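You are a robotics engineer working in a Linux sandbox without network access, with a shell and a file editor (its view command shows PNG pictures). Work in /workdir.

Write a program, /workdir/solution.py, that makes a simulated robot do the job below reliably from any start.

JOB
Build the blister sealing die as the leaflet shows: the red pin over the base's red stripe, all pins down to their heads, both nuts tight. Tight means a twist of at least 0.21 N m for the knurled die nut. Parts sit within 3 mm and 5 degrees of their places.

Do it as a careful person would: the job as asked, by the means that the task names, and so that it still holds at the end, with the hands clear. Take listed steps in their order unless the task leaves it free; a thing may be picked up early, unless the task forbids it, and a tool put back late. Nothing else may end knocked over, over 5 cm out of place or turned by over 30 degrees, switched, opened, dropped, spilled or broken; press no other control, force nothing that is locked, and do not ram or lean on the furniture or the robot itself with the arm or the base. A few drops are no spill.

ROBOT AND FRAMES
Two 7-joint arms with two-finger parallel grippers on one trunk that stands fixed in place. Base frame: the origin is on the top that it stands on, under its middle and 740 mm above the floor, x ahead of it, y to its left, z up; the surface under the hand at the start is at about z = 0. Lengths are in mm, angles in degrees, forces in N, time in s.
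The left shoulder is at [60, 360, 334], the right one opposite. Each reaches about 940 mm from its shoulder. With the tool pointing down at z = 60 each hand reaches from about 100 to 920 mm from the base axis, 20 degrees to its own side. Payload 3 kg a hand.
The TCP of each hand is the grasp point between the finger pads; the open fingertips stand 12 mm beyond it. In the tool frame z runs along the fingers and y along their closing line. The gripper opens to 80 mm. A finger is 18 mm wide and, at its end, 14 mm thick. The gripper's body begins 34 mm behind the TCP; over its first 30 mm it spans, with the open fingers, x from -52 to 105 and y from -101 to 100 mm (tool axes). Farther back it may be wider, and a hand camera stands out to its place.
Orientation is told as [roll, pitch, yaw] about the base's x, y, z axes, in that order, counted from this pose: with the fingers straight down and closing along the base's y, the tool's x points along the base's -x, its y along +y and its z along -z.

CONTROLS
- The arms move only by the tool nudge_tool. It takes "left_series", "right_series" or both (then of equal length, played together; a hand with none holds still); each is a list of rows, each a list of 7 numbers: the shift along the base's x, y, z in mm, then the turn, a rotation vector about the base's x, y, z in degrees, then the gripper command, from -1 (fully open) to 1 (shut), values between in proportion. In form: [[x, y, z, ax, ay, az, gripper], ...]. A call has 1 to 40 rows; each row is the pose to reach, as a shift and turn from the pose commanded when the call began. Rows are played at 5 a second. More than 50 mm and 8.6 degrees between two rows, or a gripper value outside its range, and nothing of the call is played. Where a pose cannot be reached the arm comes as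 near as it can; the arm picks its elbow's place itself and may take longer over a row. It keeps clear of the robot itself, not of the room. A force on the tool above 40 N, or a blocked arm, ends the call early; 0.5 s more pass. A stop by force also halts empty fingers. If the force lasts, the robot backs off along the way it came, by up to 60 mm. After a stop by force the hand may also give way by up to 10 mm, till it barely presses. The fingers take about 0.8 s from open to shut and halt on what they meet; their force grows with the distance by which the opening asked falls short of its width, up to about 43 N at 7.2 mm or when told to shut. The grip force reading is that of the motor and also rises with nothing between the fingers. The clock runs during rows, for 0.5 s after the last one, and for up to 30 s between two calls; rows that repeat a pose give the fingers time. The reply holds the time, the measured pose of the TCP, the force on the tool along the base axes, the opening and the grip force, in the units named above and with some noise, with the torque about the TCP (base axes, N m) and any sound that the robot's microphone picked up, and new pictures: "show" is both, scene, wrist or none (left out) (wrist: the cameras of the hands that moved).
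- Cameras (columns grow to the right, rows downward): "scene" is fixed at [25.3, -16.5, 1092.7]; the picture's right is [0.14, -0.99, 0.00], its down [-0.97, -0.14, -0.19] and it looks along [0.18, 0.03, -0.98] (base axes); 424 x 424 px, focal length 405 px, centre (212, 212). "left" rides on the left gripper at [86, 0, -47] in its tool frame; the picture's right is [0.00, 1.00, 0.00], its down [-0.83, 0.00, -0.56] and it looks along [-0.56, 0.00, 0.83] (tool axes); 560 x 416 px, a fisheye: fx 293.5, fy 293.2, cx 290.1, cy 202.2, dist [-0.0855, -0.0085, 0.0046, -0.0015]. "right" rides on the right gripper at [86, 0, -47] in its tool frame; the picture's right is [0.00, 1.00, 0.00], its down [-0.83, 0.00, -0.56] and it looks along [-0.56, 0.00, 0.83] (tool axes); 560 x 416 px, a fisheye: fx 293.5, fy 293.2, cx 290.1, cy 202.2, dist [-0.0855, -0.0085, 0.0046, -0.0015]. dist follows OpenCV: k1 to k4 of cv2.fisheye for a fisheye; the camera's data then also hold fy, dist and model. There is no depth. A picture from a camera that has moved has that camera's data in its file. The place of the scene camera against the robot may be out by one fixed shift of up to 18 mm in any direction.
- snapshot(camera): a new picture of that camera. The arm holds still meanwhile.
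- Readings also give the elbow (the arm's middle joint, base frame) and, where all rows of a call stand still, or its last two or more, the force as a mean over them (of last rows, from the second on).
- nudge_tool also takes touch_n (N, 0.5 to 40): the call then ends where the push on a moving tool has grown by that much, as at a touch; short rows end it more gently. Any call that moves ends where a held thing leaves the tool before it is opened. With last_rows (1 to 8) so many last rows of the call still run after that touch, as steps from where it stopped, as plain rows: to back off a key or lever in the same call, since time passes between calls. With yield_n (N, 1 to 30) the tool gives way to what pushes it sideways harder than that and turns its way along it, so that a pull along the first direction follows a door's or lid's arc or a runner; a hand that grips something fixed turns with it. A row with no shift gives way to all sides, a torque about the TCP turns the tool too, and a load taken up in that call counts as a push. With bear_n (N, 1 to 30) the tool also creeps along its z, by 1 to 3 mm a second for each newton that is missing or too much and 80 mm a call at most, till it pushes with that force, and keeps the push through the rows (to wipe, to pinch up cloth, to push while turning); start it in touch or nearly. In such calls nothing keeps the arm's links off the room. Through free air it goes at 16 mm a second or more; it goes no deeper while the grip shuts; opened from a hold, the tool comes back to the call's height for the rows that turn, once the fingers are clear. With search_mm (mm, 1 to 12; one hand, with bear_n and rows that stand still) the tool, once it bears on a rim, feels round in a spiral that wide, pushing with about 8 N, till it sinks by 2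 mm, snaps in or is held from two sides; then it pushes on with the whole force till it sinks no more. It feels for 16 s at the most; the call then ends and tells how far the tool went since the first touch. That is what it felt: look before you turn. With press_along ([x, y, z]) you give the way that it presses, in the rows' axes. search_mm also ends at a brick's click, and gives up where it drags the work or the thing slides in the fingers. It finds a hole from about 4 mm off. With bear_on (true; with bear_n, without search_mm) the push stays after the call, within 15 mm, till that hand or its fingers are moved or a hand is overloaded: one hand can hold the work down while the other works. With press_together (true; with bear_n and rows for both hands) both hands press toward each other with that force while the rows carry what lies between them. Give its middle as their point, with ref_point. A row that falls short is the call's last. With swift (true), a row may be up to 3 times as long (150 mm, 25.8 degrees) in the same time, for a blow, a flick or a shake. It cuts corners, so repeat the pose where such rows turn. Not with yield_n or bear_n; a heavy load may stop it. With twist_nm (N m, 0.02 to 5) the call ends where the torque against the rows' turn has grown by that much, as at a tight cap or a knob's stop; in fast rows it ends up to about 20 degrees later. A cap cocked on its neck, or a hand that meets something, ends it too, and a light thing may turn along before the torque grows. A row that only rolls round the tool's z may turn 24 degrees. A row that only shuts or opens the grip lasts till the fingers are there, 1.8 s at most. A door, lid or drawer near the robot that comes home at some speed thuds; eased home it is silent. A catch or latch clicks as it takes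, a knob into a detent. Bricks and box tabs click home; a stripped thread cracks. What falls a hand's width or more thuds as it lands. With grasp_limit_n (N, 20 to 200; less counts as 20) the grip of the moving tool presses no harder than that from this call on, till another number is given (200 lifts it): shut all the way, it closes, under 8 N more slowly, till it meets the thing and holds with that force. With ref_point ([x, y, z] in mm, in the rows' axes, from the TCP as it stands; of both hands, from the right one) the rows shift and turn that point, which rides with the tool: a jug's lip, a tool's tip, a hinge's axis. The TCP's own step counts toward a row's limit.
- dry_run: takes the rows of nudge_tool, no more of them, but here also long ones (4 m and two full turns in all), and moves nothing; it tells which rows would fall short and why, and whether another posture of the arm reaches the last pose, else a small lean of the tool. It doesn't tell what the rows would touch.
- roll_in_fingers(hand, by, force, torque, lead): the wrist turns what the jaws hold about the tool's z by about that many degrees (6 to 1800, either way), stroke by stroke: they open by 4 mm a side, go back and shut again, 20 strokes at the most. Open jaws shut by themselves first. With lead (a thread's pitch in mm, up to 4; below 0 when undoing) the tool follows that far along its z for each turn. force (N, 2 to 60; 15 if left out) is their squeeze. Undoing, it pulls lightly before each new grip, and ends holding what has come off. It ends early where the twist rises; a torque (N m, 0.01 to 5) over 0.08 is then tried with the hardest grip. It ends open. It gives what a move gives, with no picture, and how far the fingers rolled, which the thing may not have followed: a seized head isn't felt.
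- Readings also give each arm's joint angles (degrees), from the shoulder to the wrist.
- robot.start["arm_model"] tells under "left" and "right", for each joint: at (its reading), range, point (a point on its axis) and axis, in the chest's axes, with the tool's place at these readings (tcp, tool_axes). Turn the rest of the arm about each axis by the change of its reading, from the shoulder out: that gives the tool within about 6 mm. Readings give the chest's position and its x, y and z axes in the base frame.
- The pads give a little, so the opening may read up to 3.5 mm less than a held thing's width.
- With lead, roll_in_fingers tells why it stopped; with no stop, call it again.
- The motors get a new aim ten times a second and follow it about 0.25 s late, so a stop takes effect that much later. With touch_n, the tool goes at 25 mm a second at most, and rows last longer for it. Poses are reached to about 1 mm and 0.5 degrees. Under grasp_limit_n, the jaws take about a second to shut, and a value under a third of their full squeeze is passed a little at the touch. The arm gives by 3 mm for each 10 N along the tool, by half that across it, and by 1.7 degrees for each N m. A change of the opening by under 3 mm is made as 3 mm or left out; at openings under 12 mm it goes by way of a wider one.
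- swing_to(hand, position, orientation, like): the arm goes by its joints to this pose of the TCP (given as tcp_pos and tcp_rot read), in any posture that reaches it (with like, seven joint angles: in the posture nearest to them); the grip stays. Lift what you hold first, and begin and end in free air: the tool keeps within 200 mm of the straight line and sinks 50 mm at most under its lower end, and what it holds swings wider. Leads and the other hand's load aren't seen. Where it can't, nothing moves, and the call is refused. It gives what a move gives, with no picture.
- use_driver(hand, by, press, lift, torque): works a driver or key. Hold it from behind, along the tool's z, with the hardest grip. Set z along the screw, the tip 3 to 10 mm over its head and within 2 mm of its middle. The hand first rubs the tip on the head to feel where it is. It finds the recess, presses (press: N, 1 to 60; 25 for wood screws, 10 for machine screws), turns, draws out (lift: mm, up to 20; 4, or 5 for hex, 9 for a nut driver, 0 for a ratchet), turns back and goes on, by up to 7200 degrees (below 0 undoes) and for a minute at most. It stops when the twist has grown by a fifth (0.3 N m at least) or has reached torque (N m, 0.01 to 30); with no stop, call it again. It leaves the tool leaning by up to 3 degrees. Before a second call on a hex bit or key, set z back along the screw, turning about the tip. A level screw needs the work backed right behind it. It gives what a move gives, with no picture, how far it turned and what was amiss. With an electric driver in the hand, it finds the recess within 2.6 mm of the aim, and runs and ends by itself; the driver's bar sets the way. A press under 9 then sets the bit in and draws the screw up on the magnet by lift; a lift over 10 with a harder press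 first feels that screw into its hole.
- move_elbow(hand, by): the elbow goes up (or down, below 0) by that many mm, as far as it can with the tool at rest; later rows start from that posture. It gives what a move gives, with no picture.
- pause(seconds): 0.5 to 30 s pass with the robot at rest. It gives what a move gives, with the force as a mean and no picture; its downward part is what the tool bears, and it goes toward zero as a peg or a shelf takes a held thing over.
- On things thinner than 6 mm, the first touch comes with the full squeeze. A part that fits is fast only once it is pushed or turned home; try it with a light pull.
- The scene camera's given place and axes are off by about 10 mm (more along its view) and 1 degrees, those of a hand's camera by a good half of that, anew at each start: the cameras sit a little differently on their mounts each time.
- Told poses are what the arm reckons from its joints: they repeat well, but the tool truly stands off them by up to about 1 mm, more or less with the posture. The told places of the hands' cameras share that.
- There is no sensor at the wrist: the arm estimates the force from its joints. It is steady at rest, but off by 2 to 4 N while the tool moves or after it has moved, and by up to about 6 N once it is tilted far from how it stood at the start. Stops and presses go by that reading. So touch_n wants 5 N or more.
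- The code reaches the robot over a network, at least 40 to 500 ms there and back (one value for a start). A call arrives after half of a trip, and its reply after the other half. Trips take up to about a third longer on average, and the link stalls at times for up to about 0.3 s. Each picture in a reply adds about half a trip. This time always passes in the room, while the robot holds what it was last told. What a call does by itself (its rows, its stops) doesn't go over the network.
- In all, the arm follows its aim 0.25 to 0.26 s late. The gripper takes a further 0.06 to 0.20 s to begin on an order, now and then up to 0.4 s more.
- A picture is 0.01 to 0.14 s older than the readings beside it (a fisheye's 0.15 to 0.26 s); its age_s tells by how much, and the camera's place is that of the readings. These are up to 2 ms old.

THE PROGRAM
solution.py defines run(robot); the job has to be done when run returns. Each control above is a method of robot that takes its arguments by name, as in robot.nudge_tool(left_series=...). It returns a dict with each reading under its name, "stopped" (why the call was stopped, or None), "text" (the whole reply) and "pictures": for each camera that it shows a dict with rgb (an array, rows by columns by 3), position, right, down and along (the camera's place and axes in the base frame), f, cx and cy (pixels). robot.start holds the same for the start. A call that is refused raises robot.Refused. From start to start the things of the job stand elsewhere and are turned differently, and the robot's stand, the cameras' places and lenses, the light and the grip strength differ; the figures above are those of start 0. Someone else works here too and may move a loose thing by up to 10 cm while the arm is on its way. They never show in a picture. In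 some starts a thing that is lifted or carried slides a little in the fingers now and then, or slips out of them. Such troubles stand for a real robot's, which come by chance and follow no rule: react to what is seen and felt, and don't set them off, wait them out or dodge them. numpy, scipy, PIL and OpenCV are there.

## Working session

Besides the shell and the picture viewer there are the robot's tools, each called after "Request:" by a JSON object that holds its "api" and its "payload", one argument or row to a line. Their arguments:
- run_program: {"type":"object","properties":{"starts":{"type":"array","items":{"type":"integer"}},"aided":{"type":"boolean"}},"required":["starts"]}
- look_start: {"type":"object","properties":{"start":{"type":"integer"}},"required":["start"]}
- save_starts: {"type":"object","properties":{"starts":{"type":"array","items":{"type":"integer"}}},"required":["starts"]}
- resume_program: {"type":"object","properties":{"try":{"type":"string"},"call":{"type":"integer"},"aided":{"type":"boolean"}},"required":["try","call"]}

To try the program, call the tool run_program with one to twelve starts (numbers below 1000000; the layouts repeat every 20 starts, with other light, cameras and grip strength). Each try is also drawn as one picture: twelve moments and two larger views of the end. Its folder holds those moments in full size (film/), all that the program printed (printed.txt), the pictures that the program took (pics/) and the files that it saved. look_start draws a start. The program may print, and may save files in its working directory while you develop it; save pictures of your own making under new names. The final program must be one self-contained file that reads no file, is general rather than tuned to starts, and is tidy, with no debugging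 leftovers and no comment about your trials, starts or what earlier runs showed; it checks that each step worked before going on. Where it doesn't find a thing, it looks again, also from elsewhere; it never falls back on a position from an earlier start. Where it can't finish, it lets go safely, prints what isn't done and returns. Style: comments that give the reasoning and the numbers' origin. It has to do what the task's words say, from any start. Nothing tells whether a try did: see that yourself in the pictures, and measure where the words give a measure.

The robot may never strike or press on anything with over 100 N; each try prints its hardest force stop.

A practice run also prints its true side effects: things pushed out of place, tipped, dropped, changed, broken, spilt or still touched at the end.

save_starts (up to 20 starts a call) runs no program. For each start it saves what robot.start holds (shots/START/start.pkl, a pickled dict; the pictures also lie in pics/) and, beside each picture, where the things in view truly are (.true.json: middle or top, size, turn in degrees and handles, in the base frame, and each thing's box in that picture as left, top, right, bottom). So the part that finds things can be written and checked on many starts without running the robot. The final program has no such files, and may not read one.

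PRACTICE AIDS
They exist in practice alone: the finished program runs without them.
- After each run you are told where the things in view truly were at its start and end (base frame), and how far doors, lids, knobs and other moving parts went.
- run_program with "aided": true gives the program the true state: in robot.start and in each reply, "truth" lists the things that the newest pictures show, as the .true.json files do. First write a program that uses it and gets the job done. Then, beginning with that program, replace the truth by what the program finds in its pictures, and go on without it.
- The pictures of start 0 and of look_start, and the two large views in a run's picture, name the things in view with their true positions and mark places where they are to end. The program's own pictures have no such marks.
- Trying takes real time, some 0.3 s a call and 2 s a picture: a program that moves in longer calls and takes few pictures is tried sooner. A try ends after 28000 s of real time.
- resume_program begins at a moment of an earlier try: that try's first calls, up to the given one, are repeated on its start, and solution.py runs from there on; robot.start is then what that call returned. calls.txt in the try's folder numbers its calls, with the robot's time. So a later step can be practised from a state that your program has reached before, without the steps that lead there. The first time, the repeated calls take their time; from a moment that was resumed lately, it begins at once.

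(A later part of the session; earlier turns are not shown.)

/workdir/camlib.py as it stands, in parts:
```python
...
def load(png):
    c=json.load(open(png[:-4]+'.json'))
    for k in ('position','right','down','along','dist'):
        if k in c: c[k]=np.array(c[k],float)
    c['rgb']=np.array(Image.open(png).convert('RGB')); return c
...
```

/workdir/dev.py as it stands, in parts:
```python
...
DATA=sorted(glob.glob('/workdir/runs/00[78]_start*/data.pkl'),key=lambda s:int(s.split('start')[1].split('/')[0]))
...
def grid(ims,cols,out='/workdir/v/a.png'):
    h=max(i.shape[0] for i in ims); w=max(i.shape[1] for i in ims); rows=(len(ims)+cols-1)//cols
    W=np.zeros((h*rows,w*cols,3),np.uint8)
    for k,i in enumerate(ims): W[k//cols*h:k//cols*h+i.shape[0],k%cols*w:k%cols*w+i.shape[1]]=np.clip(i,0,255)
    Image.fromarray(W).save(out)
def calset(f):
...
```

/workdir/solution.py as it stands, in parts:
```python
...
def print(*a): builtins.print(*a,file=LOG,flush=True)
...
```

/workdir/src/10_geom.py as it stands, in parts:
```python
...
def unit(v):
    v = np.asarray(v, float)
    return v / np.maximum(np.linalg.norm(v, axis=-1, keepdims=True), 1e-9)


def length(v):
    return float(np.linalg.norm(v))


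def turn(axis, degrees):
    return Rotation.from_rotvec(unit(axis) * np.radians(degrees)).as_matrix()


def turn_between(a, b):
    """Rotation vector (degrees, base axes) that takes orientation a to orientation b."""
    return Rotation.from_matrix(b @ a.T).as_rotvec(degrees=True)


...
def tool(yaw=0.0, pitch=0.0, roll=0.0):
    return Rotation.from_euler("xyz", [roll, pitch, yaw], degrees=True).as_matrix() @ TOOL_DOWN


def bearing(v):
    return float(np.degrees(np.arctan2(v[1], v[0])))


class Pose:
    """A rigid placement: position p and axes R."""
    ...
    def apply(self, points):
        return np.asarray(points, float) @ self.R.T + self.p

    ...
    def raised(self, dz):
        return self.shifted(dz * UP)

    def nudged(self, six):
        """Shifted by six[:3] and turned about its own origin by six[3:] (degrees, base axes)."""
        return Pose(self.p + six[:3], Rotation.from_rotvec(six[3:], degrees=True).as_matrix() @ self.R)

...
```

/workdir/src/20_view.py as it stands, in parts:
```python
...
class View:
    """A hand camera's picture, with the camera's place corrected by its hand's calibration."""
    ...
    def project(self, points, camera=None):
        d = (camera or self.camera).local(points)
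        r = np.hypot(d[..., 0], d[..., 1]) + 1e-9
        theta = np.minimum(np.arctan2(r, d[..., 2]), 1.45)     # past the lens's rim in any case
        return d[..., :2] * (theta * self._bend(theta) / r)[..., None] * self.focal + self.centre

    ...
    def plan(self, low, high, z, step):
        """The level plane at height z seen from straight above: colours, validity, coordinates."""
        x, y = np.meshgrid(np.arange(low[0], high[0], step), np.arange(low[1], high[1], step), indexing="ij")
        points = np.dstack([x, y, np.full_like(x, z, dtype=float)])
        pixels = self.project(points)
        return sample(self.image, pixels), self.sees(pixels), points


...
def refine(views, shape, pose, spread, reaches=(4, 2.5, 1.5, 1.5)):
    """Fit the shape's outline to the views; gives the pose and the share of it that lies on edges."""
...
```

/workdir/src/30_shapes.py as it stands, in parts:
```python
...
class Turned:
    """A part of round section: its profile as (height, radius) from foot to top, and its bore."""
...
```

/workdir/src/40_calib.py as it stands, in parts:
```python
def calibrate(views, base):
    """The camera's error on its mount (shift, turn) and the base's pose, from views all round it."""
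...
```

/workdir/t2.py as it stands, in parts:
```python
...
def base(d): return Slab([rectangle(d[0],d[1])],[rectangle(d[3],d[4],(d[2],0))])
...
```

```bash
cd /workdir && cat lib0.py kin0.py solution.py mont.py
```

```text
import numpy as np, math, pickle
from scipy.spatial.transform import Rotation as Rot
R0=np.diag([-1.,1.,-1.])
def rpy(r,p,y): return Rot.from_euler('xyz',[r,p,y],degrees=True).as_matrix()@R0
class Bot:
    def __init__(s,robot):
        s.r=robot; s.last=robot.start; s.g={'left':-1,'right':-1}
        s.p={h:np.array(s.last[h+'_tcp_pos'],float) for h in s.g}
        s.R={h:rpy(*s.last[h+'_tcp_rot']) for h in s.g}
    def go(s,h,p=None,R=None,g=None,step=45,**k):
        p=s.p[h] if p is None else np.array(p,float); R=s.R[h] if R is None else R
        if g is not None: s.g[h]=g
        d=p-s.p[h]; rv=Rot.from_matrix(R@s.R[h].T).as_rotvec(degrees=True)
        n=max(1,int(math.ceil(max(np.linalg.norm(d)/step,np.linalg.norm(rv)/8))))
        rows=[[*(d*i/n),*(rv*i/n),s.g[h]] for i in range(1,n+1)]
        rows=[[float(x) for x in r] for r in rows]
        k.setdefault('show','none')
        s.last=s.r.nudge_tool(**{h+'_series':rows},**k)
        s.p[h]=p; s.R[h]=R
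        print(h,p.round(1),'->',s.last[h+'_tcp_pos'],s.last[h+'_tcp_rot'],s.last['stopped'],s.last[h+'_wrist_force'],s.last[h+'_grip_width'],s.last['time'])
        return s.last
def torpy(R): return [float(x) for x in Rot.from_matrix(R@R0).as_euler('xyz',degrees=True)]
def tilt(t,yaw): return Rot.from_euler('x',t,degrees=True).as_matrix()@rpy(0,0,yaw)
def swing(b,h,p,R,like):
    t=b.last['time']
    try: b.last=b.r.swing_to(hand=h,position=[float(x) for x in p],orientation=torpy(R),like=[float(x) for x in like])
    except b.r.Refused as e: print('REFUSED',p,like,e); return False
    b.p[h]=np.array(p,float); b.R[h]=R
    print('swing',h,p,'->',b.last[h+'_joint angles'],b.last['stopped'],round(b.last['time']-t,1)); return True
def sync(b,h):
    b.p[h]=np.array(b.last[h+'_tcp_pos'],float); b.R[h]=rpy(*b.last[h+'_tcp_rot'])
def touch(b,h,dz,n=6):
    R=b.R[h]; b.go(h,b.p[h]-[0,0,dz],step=1.5,touch_n=n)
    if b.last['stopped']: sync(b,h)
    r=b.r.pause(seconds=0.6); print('   touch',r[h+'_tcp_pos'],r[h+'_wrist_force'],r[h+'_ft_torque'])
    return R
def snap(b,c):
    b.r.pause(seconds=0.5); return b.r.snapshot(camera=c)
def truth(r,name):
    return [(t['centre'],t['yaw'],t['tilt']) for t in r['truth'] if name in t['name']]
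def rodr(ax,ang):
    K=np.array([[0,-ax[2],ax[1]],[ax[2],0,-ax[0]],[-ax[1],ax[0],0]])
    return np.eye(3)+np.sin(ang)[:,None,None]*K+(1-np.cos(ang))[:,None,None]*(K@K)
class Chain:
    def __init__(s,m,chest):
        s.at=np.array(m['at']); s.lim=np.array(m['range']); s.pt=np.array(m['point'])+chest
        s.ax=np.array(m['axis']); s.ax/=np.linalg.norm(s.ax,axis=1)[:,None]
        s.tcp=np.array(m['tcp'])+chest; s.R=Rot.from_matrix(np.array(m['tool_axes']).T).as_matrix()
    def fk(s,q):
        q=np.atleast_2d(q); n=len(q)
        R=np.tile(np.eye(3),(n,1,1)); t=np.zeros((n,3)); pts=[]; axs=[]
        for i in range(7):
            p=R@s.pt[i]+t; pts.append(p); axs.append(R@s.ax[i])
            R=R@rodr(s.ax[i],np.radians(q[:,i]-s.at[i])); t=p-R@s.pt[i]
        return R@s.tcp+t,R@s.R,np.stack(pts,1),np.stack(axs,1)
    def ik(s,p,R,q,it=60,margin=3):
        q=np.array(np.atleast_2d(q),float); lo,hi=s.lim[:,0]+margin,s.lim[:,1]-margin
        for _ in range(it):
            pp,RR,pts,axs=s.fk(q)
            e=np.c_[p-pp,300*Rot.from_matrix(R@RR.transpose(0,2,1)).as_rotvec()]
            J=np.concatenate([np.cross(axs,pp[:,None]-pts),300*axs],2)
            for k in range(2):
                dq=np.degrees(J@np.linalg.solve(J.transpose(0,2,1)@J+200*np.eye(6),e[...,None]))[...,0]
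                J[((q<=lo)&(dq<0))|((q>=hi)&(dq>0))]=0
            dq*=np.minimum(1,20/np.maximum(1e-9,np.abs(dq).max(1)))[:,None]
            q=np.clip(q+dq,lo,hi)
        return q,np.linalg.norm(e,axis=1)
    def sols(s,p,R,n=150):
        rng=np.random.default_rng(0)
        q=rng.uniform([-100,-60,-70,60,-150,-20,-200],[100,70,70,170,150,120,110],(n,7))
        q,e=s.ik(np.array(p,float),R,q); return q[e<0.5]
import numpy as np, math, pickle
from scipy.spatial.transform import Rotation as Rot
R0=np.diag([-1.,1.,-1.])
def rpy(r,p,y): return Rot.from_euler('xyz',[r,p,y],degrees=True).as_matrix()@R0
class Bot:
    def __init__(s,robot):
        s.r=robot; s.last=robot.start; s.g={'left':-1,'right':-1}
        s.p={h:np.array(s.last[h+'_tcp_pos'],float) for h in s.g}
        s.R={h:rpy(*s.last[h+'_tcp_rot']) for h in s.g}
    def go(s,h,p=None,R=None,g=None,step=45,**k):
        p=s.p[h] if p is None else np.array(p,float); R=s.R[h] if R is None else R
        if g is not None: s.g[h]=g
        d=p-s.p[h]; rv=Rot.from_matrix(R@s.R[h].T).as_rotvec(degrees=True)
        n=max(1,int(math.ceil(max(np.linalg.norm(d)/step,np.linalg.norm(rv)/8))))
        rows=[[*(d*i/n),*(rv*i/n),s.g[h]] for i in range(1,n+1)]
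        rows=[[float(x) for x in r] for r in rows]
        k.setdefault('show','none')
        s.last=s.r.nudge_tool(**{h+'_series':rows},**k)
        s.p[h]=p; s.R[h]=R
        print(h,p.round(1),'->',s.last[h+'_tcp_pos'],s.last[h+'_tcp_rot'],s.last['stopped'],s.last[h+'_wrist_force'],s.last[h+'_grip_width'],s.last['time'])
        return s.last
def torpy(R): return [float(x) for x in Rot.from_matrix(R@R0).as_euler('xyz',degrees=True)]
def tilt(t,yaw): return Rot.from_euler('x',t,degrees=True).as_matrix()@rpy(0,0,yaw)
def swing(b,h,p,R,like):
    t=b.last['time']
    try: b.last=b.r.swing_to(hand=h,position=[float(x) for x in p],orientation=torpy(R),like=[float(x) for x in like])
    except b.r.Refused as e: print('REFUSED',p,like,e); return False
    b.p[h]=np.array(p,float); b.R[h]=R
    print('swing',h,p,'->',b.last[h+'_joint angles'],b.last['stopped'],round(b.last['time']-t,1)); return True
def sync(b,h):
    b.p[h]=np.array(b.last[h+'_tcp_pos'],float); b.R[h]=rpy(*b.last[h+'_tcp_rot'])
def touch(b,h,dz,n=6):
    R=b.R[h]; b.go(h,b.p[h]-[0,0,dz],step=1.5,touch_n=n)
    if b.last['stopped']: sync(b,h)
    r=b.r.pause(seconds=0.6); print('   touch',r[h+'_tcp_pos'],r[h+'_wrist_force'],r[h+'_ft_torque'])
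    return R
def snap(b,c):
    b.r.pause(seconds=0.5); return b.r.snapshot(camera=c)
def truth(r,name):
    return [(t['centre'],t['yaw'],t['tilt']) for t in r['truth'] if name in t['name']]
def rodr(ax,ang):
    K=np.array([[0,-ax[2],ax[1]],[ax[2],0,-ax[0]],[-ax[1],ax[0],0]])
    return np.eye(3)+np.sin(ang)[:,None,None]*K+(1-np.cos(ang))[:,None,None]*(K@K)
class Chain:
    def __init__(s,m,chest):
        s.at=np.array(m['at']); s.lim=np.array(m['range']); s.pt=np.array(m['point'])+chest
        s.ax=np.array(m['axis']); s.ax/=np.linalg.norm(s.ax,axis=1)[:,None]
        s.tcp=np.array(m['tcp'])+chest; s.R=Rot.from_matrix(np.array(m['tool_axes']).T).as_matrix()
    def fk(s,q):
        q=np.atleast_2d(q); n=len(q)
        R=np.tile(np.eye(3),(n,1,1)); t=np.zeros((n,3)); pts=[]; axs=[]
        for i in range(7):
            p=R@s.pt[i]+t; pts.append(p); axs.append(R@s.ax[i])
            R=R@rodr(s.ax[i],np.radians(q[:,i]-s.at[i])); t=p-R@s.pt[i]
        return R@s.tcp+t,R@s.R,np.stack(pts,1),np.stack(axs,1)
    def ik(s,p,R,q,it=60,margin=3):
        q=np.array(np.atleast_2d(q),float); lo,hi=s.lim[:,0]+margin,s.lim[:,1]-margin
        for _ in range(it):
            pp,RR,pts,axs=s.fk(q)
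            e=np.c_[p-pp,300*Rot.from_matrix(R@RR.transpose(0,2,1)).as_rotvec()]
            J=np.concatenate([np.cross(axs,pp[:,None]-pts),300*axs],2)
            for k in range(2):
                dq=np.degrees(J@np.linalg.solve(J.transpose(0,2,1)@J+200*np.eye(6),e[...,None]))[...,0]
                J[((q<=lo)&(dq<0))|((q>=hi)&(dq>0))]=0
            dq*=np.minimum(1,20/np.maximum(1e-9,np.abs(dq).max(1)))[:,None]
            q=np.clip(q+dq,lo,hi)
        return q,np.linalg.norm(e,axis=1)
    def sols(s,p,R,n=150):
        rng=np.random.default_rng(0)
        q=rng.uniform([-100,-60,-70,60,-150,-20,-200],[100,70,70,170,150,120,110],(n,7))
        q,e=s.ik(np.array(p,float),R,q); return q[e<0.5]
LOG=open("log.txt","w")
import builtins
def print(*a): builtins.print(*a,file=LOG,flush=True)
def run(robot):
    import builtins
    b=Bot(robot); log=[]; T={}
    def shot(h,tag):
        r0=robot.pause(seconds=0.5); r=robot.snapshot(camera=h)
        log.append(dict(tag=tag,hand=h,pic=r['pictures'][h],pos=r0[h+'_tcp_pos'],rot=r0[h+'_tcp_rot'],q=r0[h+'_joint angles'],width=r0[h+'_grip_width'],truth=r['truth']))
        for t in r['truth']: T[(t['name'],round(t['centre'][0]/20),round(t['centre'][1]/20))]=t
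    for h in b.g: b.go(h,b.p[h]+[0,0,400-b.p[h][2]])
    b.go('left',[420,260,380],rpy(0,5,0)); b.go('right',[420,-330,380],rpy(0,5,0)); shot('left','survey'); shot('right','survey')
    b.go('left',[360,340,320],rpy(0,28,0)); b.go('right',[360,-420,320],rpy(0,28,0)); shot('left','survey'); shot('right','survey')
    pl=[t for t in T.values() if 'cavity' in t['name']][0]; x0,y0=pl['centre'][0],pl['centre'][1]-335
    for h,s in (('left',1),('right',-1)):
        b.go(h,[340,-30,320],rpy(0,28,0)); shot(h,'survey')
        for yaw,pit,z in ((0,25,170),(55,10,190),(0,0,130),(-55,10,190),(-95,20,220)):
            R=Rot.from_euler('z',s*yaw,degrees=True).as_matrix()@rpy(0,pit,0)
            cam=R@[86,0,-47]; ax=R@[-.45,0,.89]; L=(z+cam[2]-12)/-ax[2]
            p=np.array([x0,y0,12])-L*ax-cam
            b.go(h,p,R); shot(h,'cal')
        R=rpy(0,0,-s*60); c=R@[86,0,0]
        for sy in (118,-118):
            if h=='right' and sy<0: continue
            p=np.array([x0,y0+sy,125.]); b.go(h,p-0.75*c,R); shot(h,'stud'); b.go(h,p-[0,0,15],R); shot(h,'stud')
        if h=='left':
            for t in list(T.values()):
                p=np.array([*t['centre'][:2],100.])
                if 'pin' in t['name'] and 300<np.hypot(p[0]-60,p[1]-360)<700 and p[0]<400:
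                    b.go(h,p+[0,0,20]-0.75*c,R); shot(h,'pin'); b.go(h,p-[0,0,15]); shot(h,'pin'); b.go(h,p+[0,0,30])
        else:
            R=rpy(0,0,70); c=R@[86,0,0]
            for t in [[t for t in T.values() if n in t['name']][0] for n in ('spacer','nut')]:
                p=np.array([*t['centre'][:2],90.])
                b.go(h,p+[0,0,20]-0.75*c-[10,0,0],R); shot(h,'tray'); b.go(h,p-[0,0,15]); shot(h,'tray'); b.go(h,p+[0,0,30])
        b.go(h,[350,b.p[h][1],300],rpy(0,0,0)); b.go(h,[380,s*450,380])
    pickle.dump(log,open('data.pkl','wb'))
import sys
from PIL import Image, ImageDraw
def mont(out,files,cols=3,scale=1.0):
    ims=[Image.open(f).convert('RGB') for f in files]
    w=int(max(i.width for i in ims)*scale); h=int(max(i.height for i in ims)*scale)
    rows=(len(ims)+cols-1)//cols
    W=Image.new('RGB',(w*cols,h*rows))
    for k,(im,f) in enumerate(zip(ims,files)):
        im=im.resize((int(im.width*scale),int(im.height*scale)),Image.LANCZOS)
        ImageDraw.Draw(im).text((2,2),f[-28:],fill=(255,255,0))
        W.paste(im,((k%cols)*w,(k//cols)*h))
    W.save(out)
if __name__=='__main__':
    mont(sys.argv[1],sys.argv[4:],int(sys.argv[2]),float(sys.argv[3]))
```

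View /workdir/start0/pics/000_scene.png

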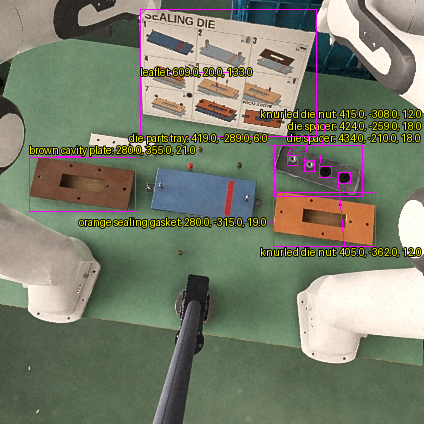

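```bash
cd /workdir && ls runs runs/008_start*/ | head -60; cat > t5.py <<'E'
from dev import *
L,T,B=calset(DATA[0])
for t in T: print(t)
ims=[e['v'].rgb for e in L if e['tag']=='survey']
grid(ims,3)
E
python3 t5.py
```

```text
runs:
002_start1
003_start0
004_start0
005_start0
006_start0
007_start0
007_start2
008_start1
008_start10
008_start12
008_start13
008_start4
008_start7

runs/008_start1/:
calls.txt
data.pkl
film
film.png
log.txt
pics
printed.txt
solution.py

runs/008_start10/:
calls.txt
data.pkl
film
film.png
log.txt
pics
printed.txt
solution.py

runs/008_start12/:
calls.txt
data.pkl
film
film.png
log.txt
pics
printed.txt
solution.py

runs/008_start13/:
calls.txt
data.pkl
film
film.png
log.txt
pics
printed.txt
solution.py

runs/008_start4/:
calls.txt
data.pkl
film
film.png
{'name': 'brown cavity plate', 'centre': [280.0, 355.0, 21.0], 'size': [270.0, 112.0, 10.0], 'yaw': -90.0, 'tilt': 0, 'foot_top_z': [16.0, 26.0]}
{'name': 'orange sealing gasket', 'centre': [280.0, -315.0, 19.0], 'size': [270.0, 112.0, 5.0], 'yaw': -90.0, 'tilt': 0, 'foot_top_z': [16.0, 21.0]}
{'name': 'brass guide pin', 'centre': [426.0, 49.0, 18.0], 'size': [12.0, 12.0, 36.0], 'yaw': -117.0, 'tilt': 0, 'foot_top_z': [0.0, 36.0]}
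{'name': 'brass guide pin', 'centre': [394.0, -66.0, 18.0], 'size': [12.0, 12.0, 36.0], 'yaw': -75.0, 'tilt': 0, 'foot_top_z': [0.0, 36.0]}
{'name': 'brass guide pin', 'centre': [130.0, 59.0, 18.0], 'size': [12.0, 12.0, 36.0], 'yaw': 78.0, 'tilt': 0, 'foot_top_z': [0.0, 36.0]}
{'name': 'red stop pin', 'centre': [373.0, 69.0, 18.0], 'size': [12.0, 12.0, 36.0], 'yaw': 126.0, 'tilt': 0, 'foot_top_z': [0.0, 36.0]}
{'name': 'die spacer', 'centre': [434.0, -210.0, 18.0], 'size': [21.0, 21.0, 28.0], 'yaw': -101.0, 'tilt': 0, 'foot_top_z': [4.0, 32.0]}
{'name': 'die spacer', 'centre': [424.0, -259.0, 18.0], 'size': [21.0, 21.0, 28.0], 'yaw': -101.0, 'tilt': 0, 'foot_top_z': [4.0, 32.0]}
{'name': 'knurled die nut', 'centre': [415.0, -308.0, 12.0], 'size': [29.0, 29.0, 16.0], 'yaw': -101.0, 'tilt': 0, 'foot_top_z': [4.0, 20.0]}
{'name': 'knurled die nut', 'centre': [405.0, -362.0, 12.0], 'size': [29.0, 29.0, 16.0], 'yaw': -101.0, 'tilt': 0, 'foot_top_z': [4.0, 20.0]}
{'name': 'die parts tray', 'centre': [419.0, -289.0, 6.0], 'size': [240.0, 80.0, 12.0], 'yaw': -101.0, 'tilt': 0, 'foot_top_z': [0.0, 12.0]}
{'name': 'leaflet', 'centre': [609.0, 20.0, 133.0], 'size': [420.0, 193.0, 265.0], 'yaw': -91.0, 'tilt': 0, 'foot_top_z': [0.0, 265.0]}
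```

View /workdir/v/a.png

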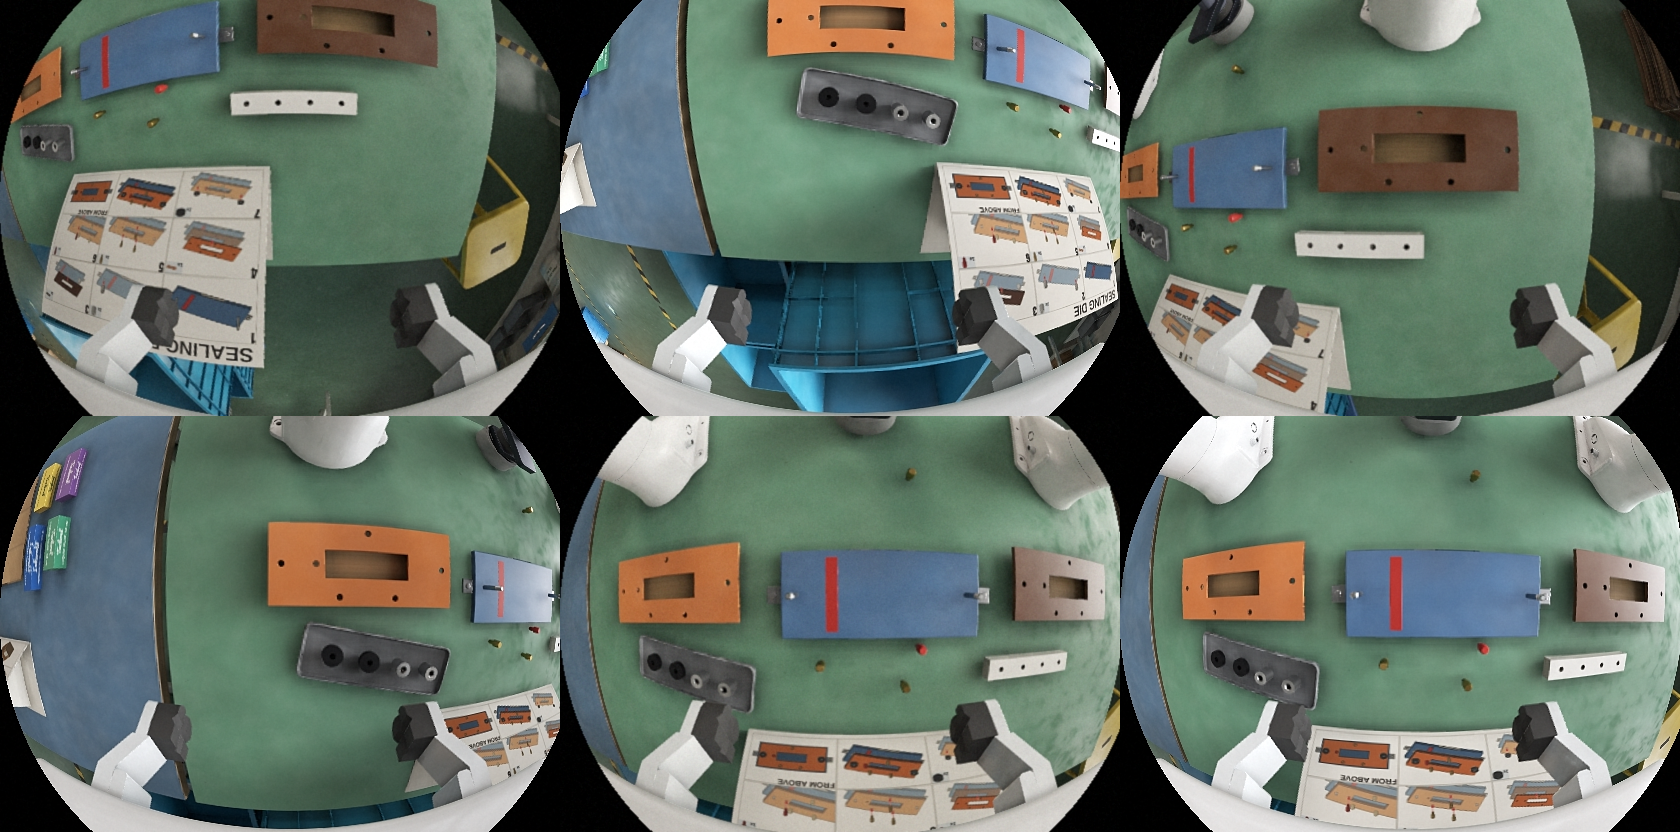

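```bash
cd /workdir && cat > t5.py <<'E'
from dev import *
ims=[]
for f in DATA[:4]:
    L,T,B=calset(f)
    V=[e['v'] for e in L if e['tag'] in('stud',) and e['hand']=='left']
    for k,sx in enumerate((-118,118)):
        vs=V[2*k:2*k+2]+[e['v'] for e in L if e['tag']=='cal' and e['hand']=='left']
        P=Pose(B['left'].apply([sx,0,0]))
        res=[]
        for H in range(40,76,2):
            S=Turned([(0,4.0),(H-1,4.0),(H,3.0)],lowest=H-6)
            p,q=refine(vs,S,P,[1,1,1,0,0,0],(2,1.5))
            res.append((round(q,2),round(H+p.p[2]-P.p[2],1)))
        print(f[-18:],sx,sorted(res)[-3:])
        if f==DATA[0] or f==DATA[1]:
          for v in vs[:2]+vs[3:4]:
            c=v.project(P.apply([0,0,30]))
            ims.append(cv2.resize(cv2.getRectSubPix(v.rgb,(110,110),tuple(map(float,c))),None,fx=3,fy=3,interpolation=cv2.INTER_CUBIC))
grid(ims,6)
E
python3 t5.py
```

```text
07_start0/data.pkl -118 [(0.63, np.float64(53.6)), (0.65, np.float64(52.9)), (0.66, np.float64(53.8))]
07_start0/data.pkl 118 [(0.46, np.float64(45.8)), (0.55, np.float64(54.5)), (0.59, np.float64(54.0))]
08_start1/data.pkl -118 [(0.66, np.float64(53.8)), (0.67, np.float64(53.3)), (0.67, np.float64(54.1))]
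08_start1/data.pkl 118 [(0.6, np.float64(46.5)), (0.62, np.float64(54.0)), (0.63, np.float64(54.3))]
07_start2/data.pkl -118 [(0.77, np.float64(53.0)), (0.79, np.float64(53.5)), (0.79, np.float64(53.7))]
07_start2/data.pkl 118 [(0.45, np.float64(49.6)), (0.62, np.float64(53.8)), (0.65, np.float64(53.7))]
08_start4/data.pkl -118 [(0.66, np.float64(49.1)), (0.66, np.float64(53.9)), (0.68, np.float64(53.5))]
08_start4/data.pkl 118 [(0.59, np.float64(53.4)), (0.74, np.float64(53.9)), (0.74, np.float64(54.1))]
```

View /workdir/v/a.png

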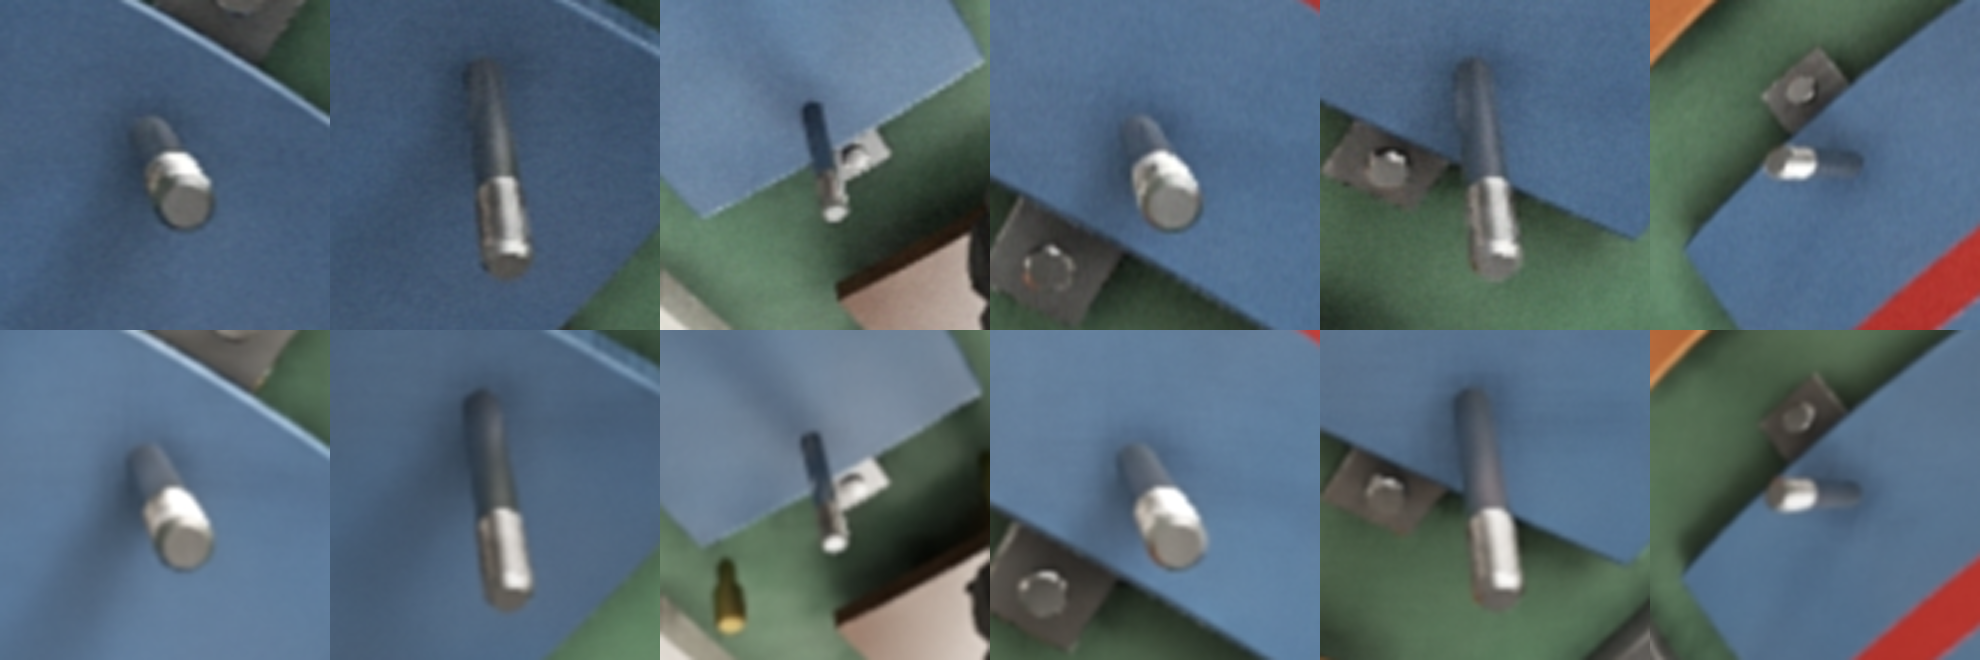

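```bash
cd /workdir
sed -i 's/^STUD = .*/STUD = Turned([(0, 4.0), (53, 4.0), (54, 3.0)])/' src/30_shapes.py
python3 - <<'E'
import pickle,numpy as np
np.set_printoptions(suppress=True,precision=1,linewidth=200)
for s in range(20):
    d=pickle.load(open(f'shots/{s}/start.pkl','rb'))
    m=d['arm_model']
    if s==0:
        print(d.keys())
        for k,v in m['right'].items(): print(k,v)
    print(s,np.array(d['pictures']['scene']['position']),np.array(m['left']['point'][1]),np.array(m['right']['point'][1]),d['chest position'],np.array(d['left_tcp_pos']),np.array(d['right_tcp_pos']))
E
```

```text
dict_keys(['stopped', 'text', 'time', 'left_tcp_pos', 'left_tcp_rot', 'left_wrist_force', 'left_ft_torque', 'left_grip_width', 'left_gripper_force', 'left_joint angles', 'left_elbow', 'right_tcp_pos', 'right_tcp_rot', 'right_wrist_force', 'right_ft_torque', 'right_grip_width', 'right_gripper_force', 'right_joint angles', 'right_elbow', 'chest position', 'chest axes', 'pictures', 'arm_model'])
at [5.22, 1.46, 4.26, 117.68, -0.14, 60.89, 9.54]
range [[-164.0, 164.0], [-99.0, 99.0], [-164.0, 164.0], [6.0, 174.0], [-164.0, 164.0], [-33.0, 179.0], [-209.0, 119.0]]
point [[60.0, -360.0, 0.0], [60.0, -360.0, 0.0], [68.0, -359.3, 315.9], [149.4, -345.7, 313.8], [519.8, -283.6, 198.9], [519.8, -283.6, 198.9], [606.5, -269.0, 91.8]]
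axis [[0.0, 0.0, 1.0], [-0.091, 0.9959, 0.0], [0.0254, 0.0023, 0.9997], [-0.1647, 0.9863, 0.0019], [0.8613, 0.1448, -0.487], [-0.1659, 0.9861, -0.0002], [-0.0005, -0.0003, -1.0]]
slides [False, False, False, False, False, False, False]
tcp [606.5, -269.1, -8.2]
tool_axes [[-1.0, -0.0001, 0.0005], [-0.0001, 1.0, -0.0003], [-0.0005, -0.0003, -1.0]]
0 [  25.3  -16.5 1092.7] [ 60. 360.   0.] [  60. -360.    0.] [0.1, -0.0, 334.0] [632.7 267.2 272.7] [ 606.3 -269.1  325.7]
1 [  10.8 -926.1  461.6] [ 60. 360.   0.] [  60. -360.    0.] [-0.0, -0.1, 334.1] [652.3 178.6 325.4] [ 524.6 -365.3  296.8]
2 [-76.6  -5.6 868.3] [ 60. 360.   0.] [  60. -360.    0.] [-0.1, 0.0, 334.0] [613.1 298.3 325. ] [ 540.5 -262.7  316.5]
3 [   3.1  101.1 1069.4] [ 60. 360.   0.] [  60. -360.    0.] [-0.1, 0.0, 334.1] [560.5 342.5 268.9] [ 635.5 -143.8  280.2]
4 [ -227.3 -1115.8   415.3] [ 60. 360.   0.] [  60. -360.    0.] [0.2, -0.0, 334.1] [580.2 265.  304.9] [ 502.3 -205.8  274. ]
5 [  53.8 -806.2  653.4] [ 60. 360.   0.] [  60. -360.    0.] [0.0, 0.1, 334.1] [628.9 298.  367.3] [ 528.3 -227.6  318. ]
6 [  71.5  -74.2 1089.1] [ 60. 360.   0.] [  60. -360.    0.] [0.1, -0.1, 333.9] [627.7 243.4 339.4] [ 576.9 -258.6  283. ]
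7 [  44.7  -88.3 1087.5] [ 60. 360.   0.] [  60. -360.    0.] [0.1, -0.1, 334.0] [538.  279.  301.8] [ 498.  -158.1  365.3]
8 [ -20.6  -87.6 1079.8] [ 60. 360.   0.] [  60. -360.    0.] [0.1, 0.0, 333.9] [498.6 181.3 312.3] [ 495.8 -216.1  368.5]
9 [-124.1  -38.2 1395.3] [ 60. 360.   0.] [  60. -360.    0.] [0.1, 0.0, 334.2] [587.1 228.4 323.5] [ 515.  -239.3  366.7]
10 [ -20.4  -54.4 1078.2] [ 60. 360.   0.] [  60. -360.    0.] [-0.1, 0.1, 334.0] [555.3  -8.1 269.1] [ 497.6 -391.7  286. ]
11 [   4.4 -745.1  817.9] [ 60. 360.   0.] [  60. -360.    0.] [0.1, 0.0, 333.9] [620.9 110.3 365. ] [ 483.9 -282.1  359.3]
12 [  50.4 -852.6  734.8] [ 60. 360.   0.] [  60. -360.    0.] [0.1, -0.0, 334.2] [553.5  83.  353.2] [ 450.1 -351.8  273.5]
13 [ -67.6  -44.2 1065.4] [ 60. 360.   0.] [  60. -360.    0.] [-0.2, -0.1, 333.9] [551.2 -36.1 316.7] [ 473.2 -496.6  373. ]
14 [  33.  -142.  1082.3] [ 60. 360.   0.] [  60. -360.    0.] [0.1, -0.1, 333.8] [594.6 127.8 363.3] [ 524.2 -317.4  301.5]
15 [ -620.6 -1617.3  1580.8] [ 60. 360.   0.] [  60. -360.    0.] [0.1, 0.2, 333.9] [570.5  78.4 336.6] [ 501.1 -304.7  347.8]
16 [ -26.8  -94.5 1077.8] [ 60. 360.   0.] [  60. -360.    0.] [-0.0, -0.0, 334.0] [476.5 203.9 371.6] [ 514.5 -211.6  356.4]
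17 [  24.2  109.8 1079. ] [ 60. 360.   0.] [  60. -360.    0.] [0.0, -0.0, 334.1] [573.  371.7 356.2] [522.3 -98.9 311.1]
18 [  -2.  -104.  1059.6] [ 60. 360.   0.] [  60. -360.    0.] [-0.2, -0.0, 333.9] [688.8 120.1 365.6] [ 428.5 -372.9  353. ]
19 [ -199.4 -1414.   1077.7] [ 60. 360.   0.] [  60. -360.    0.] [-0.0, -0.2, 333.9] [539.9  64.4 315.6] [ 594.3 -336.8  367.2]
```

```bash
cd /workdir && cat > t5.py <<'E'
from dev import *
ims=[]
for f in DATA:
    L,T,B=calset(f)
    V=[e['v'] for e in L if e['tag']=='survey']
    acc=[];w=[]
    for v in V:
        c,ok,p=v.plan((-40,-640),(720,640),0,2.5)
        d=unit(p-v.camera.p); acc.append(c); w.append(ok*(-d[...,2])**12+1e-9)
    w=np.array(w)[...,None]; ims.append(((np.array(acc)*w).sum(0)/w.sum(0))[::-1,::-1])
grid(ims,3)
E
python3 t5.py
```

```text
(no output)
```

View /workdir/v/a.png

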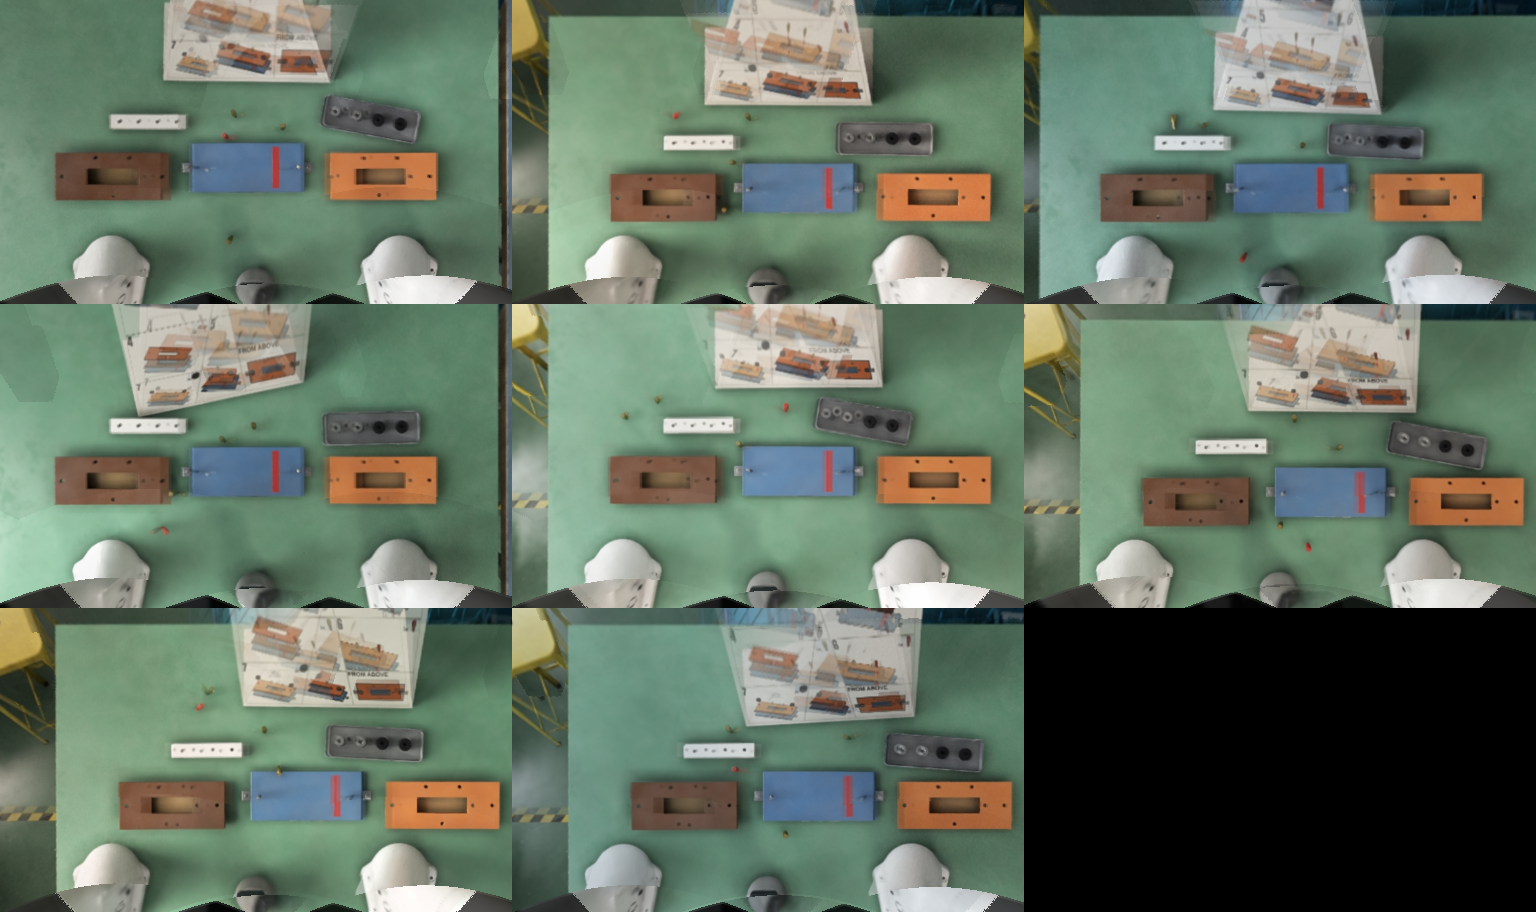

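```bash
cd /workdir && cat > src/50_hand.py <<'E'
# ------------------------------------------------------------------ one arm

def between(a, b, share):
    return a.nudged(share * vec(b.p - a.p, turn_between(a.R, b.R)))


def subdivide(start, waypoints, step, step_degrees):
    poses = []
    for a, b in zip([start] + list(waypoints), waypoints):
        count = int(np.ceil(max(length(b.p - a.p) / step, length(turn_between(a.R, b.R)) / step_degrees, 1)))
        poses += [between(a, b, (k + 1) / count) for k in range(count)]
    return poses


class Hand:
    def __init__(self, robot, side):
        self.robot, self.side = robot, side
        self.sign = 1 if side == "left" else -1
        self.shoulder = vec(robot.start["arm_model"][side]["point"][1]) + robot.start["chest position"]
        self.note(robot.start)
        self.aim, self.grip = self.pose, -1.0
        self.mount_error = np.zeros(6)

    def note(self, reply):
        roll, pitch, yaw = reply[self.side + "_tcp_rot"]
        self.pose = Pose(reply[self.side + "_tcp_pos"], tool(yaw, pitch, roll))
        self.opening = reply[self.side + "_grip_width"]
        self.force = vec(reply[self.side + "_wrist_force"])
        self.wrist_angle = reply[self.side + "_joint angles"][6]
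        self.reply = reply

    def rows(self, poses):
        series = [vec(p.p - self.aim.p, turn_between(self.aim.R, p.R), self.grip).tolist() for p in poses]
        return {self.side + "_series": series}

    def play(self, poses, **options):
        """Play rows; True if they ran to the end."""
        for first in range(0, len(poses), 40):
            part = poses[first:first + 40]
            self.note(self.robot.nudge_tool(**self.rows(part), show="none", **options))
            self.aim = part[-1]
            off = length(self.pose.p - self.aim.p) > 4 or length(turn_between(self.pose.R, self.aim.R)) > 2.5
            if self.reply["stopped"] or off or "bear_n" in options:
                self.aim = self.pose
                return False
        return True

    def move(self, *waypoints, step=45, **options):
        return self.play(subdivide(self.aim, waypoints, step, 8), **options)

    def set_opening(self, width, **options):
        self.grip = float(np.clip(1 - width / 40, -1, 1))
        self.play([self.aim], **options)

    def rest(self, seconds=0.5):
        self.note(self.robot.pause(seconds=seconds))

    def look(self):
        self.rest()         # a fisheye's picture is up to 0.26 s old, and the arm must have been still by then
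        picture = self.robot.snapshot(camera=self.side)["pictures"][self.side]
        return View(picture, self.pose, self.opening, self.mount_error)
E
cat > devtools.py <<'E'
import pickle, builtins
LOG=open("log.txt","w")
np.set_printoptions(suppress=True,linewidth=200,precision=2)
def log(*a): builtins.print(*a,file=LOG,flush=True)
def rep(h,tag=''):
    r=h.reply; s=h.side
    log(f"[{r['time']:.1f}] {tag} {s}",h.pose.p,r[s+'_tcp_rot'],'F',h.force,'T',r[s+'_ft_torque'],'w',h.opening,'q7',h.wrist_angle,'STOP' if r['stopped'] else '',r['stopped'] or '')
def truths(r,name): return [t for t in r['truth'] if name in t['name']]
SHOTS=[]
def shot(h,tag):
    h.rest(); r=h.robot.snapshot(camera=h.side); pic=r['pictures'][h.side]
    SHOTS.append(dict(tag=tag,hand=h.side,pic=pic,pos=h.pose.p,rot=h.reply[h.side+'_tcp_rot'],width=h.opening,truth=r.get('truth',[]),mount=h.mount_error))
    v=View(pic,h.pose,h.opening,h.mount_error); v.truth=r.get('truth',[]); return v
def dump(): pickle.dump(SHOTS,open('data.pkl','wb'))
def extra(r): return ' | '.join(l for l in r['text'].split('\n') if not l.startswith(('left_','right_','chest','time')))[:600]
E
cat > mech.py <<'E'
def aim_camera(point,yaw,pitch,z):
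    R=turn(UP,yaw)@tool(0,pitch); cam=R@[86,0,-47]; ax=R@[-.45,0,.89]; L=(z+cam[2]-point[2])/-ax[2]
    return Pose(point-L*ax-cam,R)
def run(robot):
    try: main(robot)
    finally: dump()
def main(robot):
    L,R=Hand(robot,'left'),Hand(robot,'right'); T={}
    for h in (L,R): h.move(Pose(vec(h.aim.p[:2],400),h.aim.R)); h.move(Pose([380,h.sign*400,380],tool(0,15)))
    for h in (L,R):
        for t in shot(h,'survey').truth: T[(t['name'],round(t['centre'][0]/20),round(t['centre'][1]/20))]=t
    pl=[t for t in T.values() if 'cavity' in t['name']][0]; B0=Pose([pl['centre'][0]+20,pl['centre'][1]-335,12],turn(UP,-90))
    park=lambda h:(h.move(Pose(vec(h.aim.p[:2],200),h.aim.R)),h.move(Pose([370,h.sign*250,260],tool(h.sign*-20))),h.move(Pose([370,h.sign*560,420],tool())))
    for h in (L,R):
        h.move(Pose([340,-30,320],tool(0,28)))
        for t in shot(h,'survey').truth: T[(t['name'],round(t['centre'][0]/20),round(t['centre'][1]/20))]=t
        V=[]
        for yaw,pit,z in ((0,25,170),(55,10,190),(0,0,130),(-55,10,190),(-95,20,220)):
            h.move(aim_camera(B0.p,h.sign*yaw,pit,z)); V.append(shot(h,'cal'))
        h.mount_error,h.base,q=calibrate(V,B0); log(h.side,h.mount_error,h.base.p,q); park(h)
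    T=list(T.values()); get=lambda n:[vec(t['centre'][:2],t['foot_top_z'][0]) for t in T if n in t['name']]
    def pick(h,G,width,tag):
        h.grip=1-width/40
        h.move(Pose(vec(h.aim.p[:2],max(h.aim.p[2],150)),h.aim.R),Pose(vec(G.p[:2],150),G.R),G.raised(45)); shot(h,tag+' hover')
        h.move(G,step=5,touch_n=8); rep(h,'down'); h.set_opening(0); rep(h,'shut'); shot(h,tag+' shut')
        h.move(G.raised(20),step=10); h.move(Pose(vec(G.p[:2],150),G.R)); rep(h,'lift'); shot(h,tag+' held')
    def tr(h,n):
        v=shot(h,n+' after'); log('   truth',[(t['centre'],t['yaw'],t['tilt']) for t in v.truth if n in t['name']])
    h=R
    for k,(s,sx) in enumerate(zip(get('spacer'),(-118,118))):
        Rt=tool(80); pick(h,Pose(s+26*UP,Rt),40,'spacer')
        P=Pose(h.base.apply([sx,0,0])+[2.0*k,0,0],tool(30)); h.move(P.raised(140)); h.move(P.raised(54+26+4)); rep(h,'above'); shot(h,'spacer above')
        ok=h.move(P.raised(54+26-8),step=2,touch_n=6); rep(h,'enter')
        if not ok: h.play([h.aim]*3,bear_n=10,search_mm=5); rep(h,'search'); log(extra(h.reply))
        h.move(Pose(vec(h.aim.p[:2],12+26-3),h.aim.R),step=4,touch_n=8); rep(h,'seat')
        h.set_opening(40); h.move(h.aim.raised(70)); tr(h,'spacer')
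    for h,n,top,th in ((R,'cavity',50,10),(L,'gasket',55,5)):
        s=get(n)[0]; Rt=tool(90) if h is R else turn([1,0,0],-10)@tool(-90)
        dz=10 if th==10 else 11
        pick(h,Pose(s+[37.5,0,dz],Rt),52,n)
        P=Pose(h.base.apply([0,37.5,0])-12*UP,turn(UP,bearing(h.base.R[:,0])+90)@Rt)
        h.move(P.raised(150)); h.move(P.raised(66+dz+4)); rep(h,'above'); shot(h,n+' above')
        ok=h.move(P.raised(66+dz-6),step=2,touch_n=6); rep(h,'enter')
        if not ok: h.play([h.aim]*3,bear_n=10,search_mm=5); rep(h,'search'); log(extra(h.reply))
        h.move(Pose(vec(h.aim.p[:2],top-th+dz-2),h.aim.R),step=3,touch_n=8); rep(h,'seat'); shot(h,n+' seat')
        h.set_opening(52); h.move(h.aim.raised(90)); tr(h,n)
        if h is R: park(h)
    h=L
    for k,(s,hole) in enumerate(zip(get('brass')+get('red'),BRASS_HOLES+[RED_HOLE])):
        Rt=tool(-60); pick(h,Pose(s+30*UP,Rt),35,'pin')
        P=Pose(h.base.apply(vec(hole,43))+[1.0*k,0,0],Rt); h.move(P.raised(95)); h.move(P.raised(30+4)); rep(h,'above'); shot(h,'pin above')
        ok=h.move(P.raised(30-7),step=2,touch_n=6); rep(h,'enter')
        if not ok: h.play([h.aim]*3,bear_n=10,search_mm=5); rep(h,'search'); log(extra(h.reply))
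        h.move(Pose(vec(h.aim.p[:2],55+14-3),h.aim.R),step=2,touch_n=12); rep(h,'seat')
        h.set_opening(35); h.move(h.aim.raised(70)); tr(h,'pin')
    park(h); h=R
    for k,(s,sx) in enumerate(zip(get('nut'),(-118,118))):
        Rt=tool(80); pick(h,Pose(s+15*UP,Rt),48,'nut')
        P=Pose(h.base.apply([sx,0,0]),tool(30)); h.move(P.raised(140)); h.move(P.raised(54+15+4)); rep(h,'above'); shot(h,'nut above')
        ok=h.move(P.raised(54+15-8),step=2,touch_n=6); rep(h,'enter')
        if k: h.play([h.aim]*3,bear_n=8,search_mm=4); rep(h,'search'); log(extra(h.reply))
        for i in range(4):
            h.note(robot.roll_in_fingers(hand=h.side,by=1800,force=15,torque=0.3,lead=1.25)); h.aim=h.pose; rep(h,'roll'); log(extra(h.reply)); h.grip=1-h.opening/40
            tr(h,'nut')
            if h.reply['stopped']: break
        h.set_opening(48); h.move(h.aim.raised(70)); tr(h,'nut')
    park(h)
E
cat src/*.py devtools.py mech.py > solution.py
```

```text
(no output)
```

Request:
{"api": "run_program", "payload": {
  "starts": [0],
  "aided": true
}}

```text
start 0: the program ran to its end; ended at 835 s after 297 calls; force stops 0; side effects: none; picture: runs/009_start0/film.png
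truly, at the start (base frame, mm): brown cavity plate middle [280.0, 355.0, 21.0], turned -90.0 degrees; orange sealing gasket middle [280.0, -315.0, 19.0], turned -90.0 degrees; brass guide pin middle [426.0, 49.0, 18.0], turned -117.0 degrees; brass guide pin middle [394.0, -66.0, 18.0], turned -75.0 degrees; red stop pin middle [373.0, 69.0, 18.0], turned 126.0 degrees; die spacer middle [434.0, -210.0, 18.0], turned -101.0 degrees; die spacer middle [424.0, -259.0, 18.0], turned -101.0 degrees; knurled die nut middle [415.0, -308.0, 12.0], turned -101.0 degrees; knurled die nut middle [405.0, -362.0, 12.0], turned -101.0 degrees; leaflet middle [609.0, 20.0, 133.0], turned -91.0 degrees; die parts tray middle [419.0, -289.0, 6.0], turned -101.0 degrees
truly, at the end (base frame, mm): brown cavity plate middle [299.0, 20.0, 45.0], turned -90.0 degrees; orange sealing gasket middle [299.0, 20.0, 52.0], turned -90.0 degrees; brass guide pin middle [344.0, 60.0, 55.0], turned -115.0 degrees; brass guide pin middle [343.0, -20.0, 55.0], turned -43.0 degrees; brass guide pin middle [256.0, 20.0, 55.0], turned 74.0 degrees; red stop pin middle [373.0, 69.0, 18.0], turned 126.0 degrees; die spacer middle [301.0, -98.0, 26.0], turned -150.0 degrees; knurled die nut middle [300.0, 138.0, 63.0], turned -146.0 degrees; knurled die nut middle [300.0, -98.0, 63.0], turned -148.0 degrees
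```

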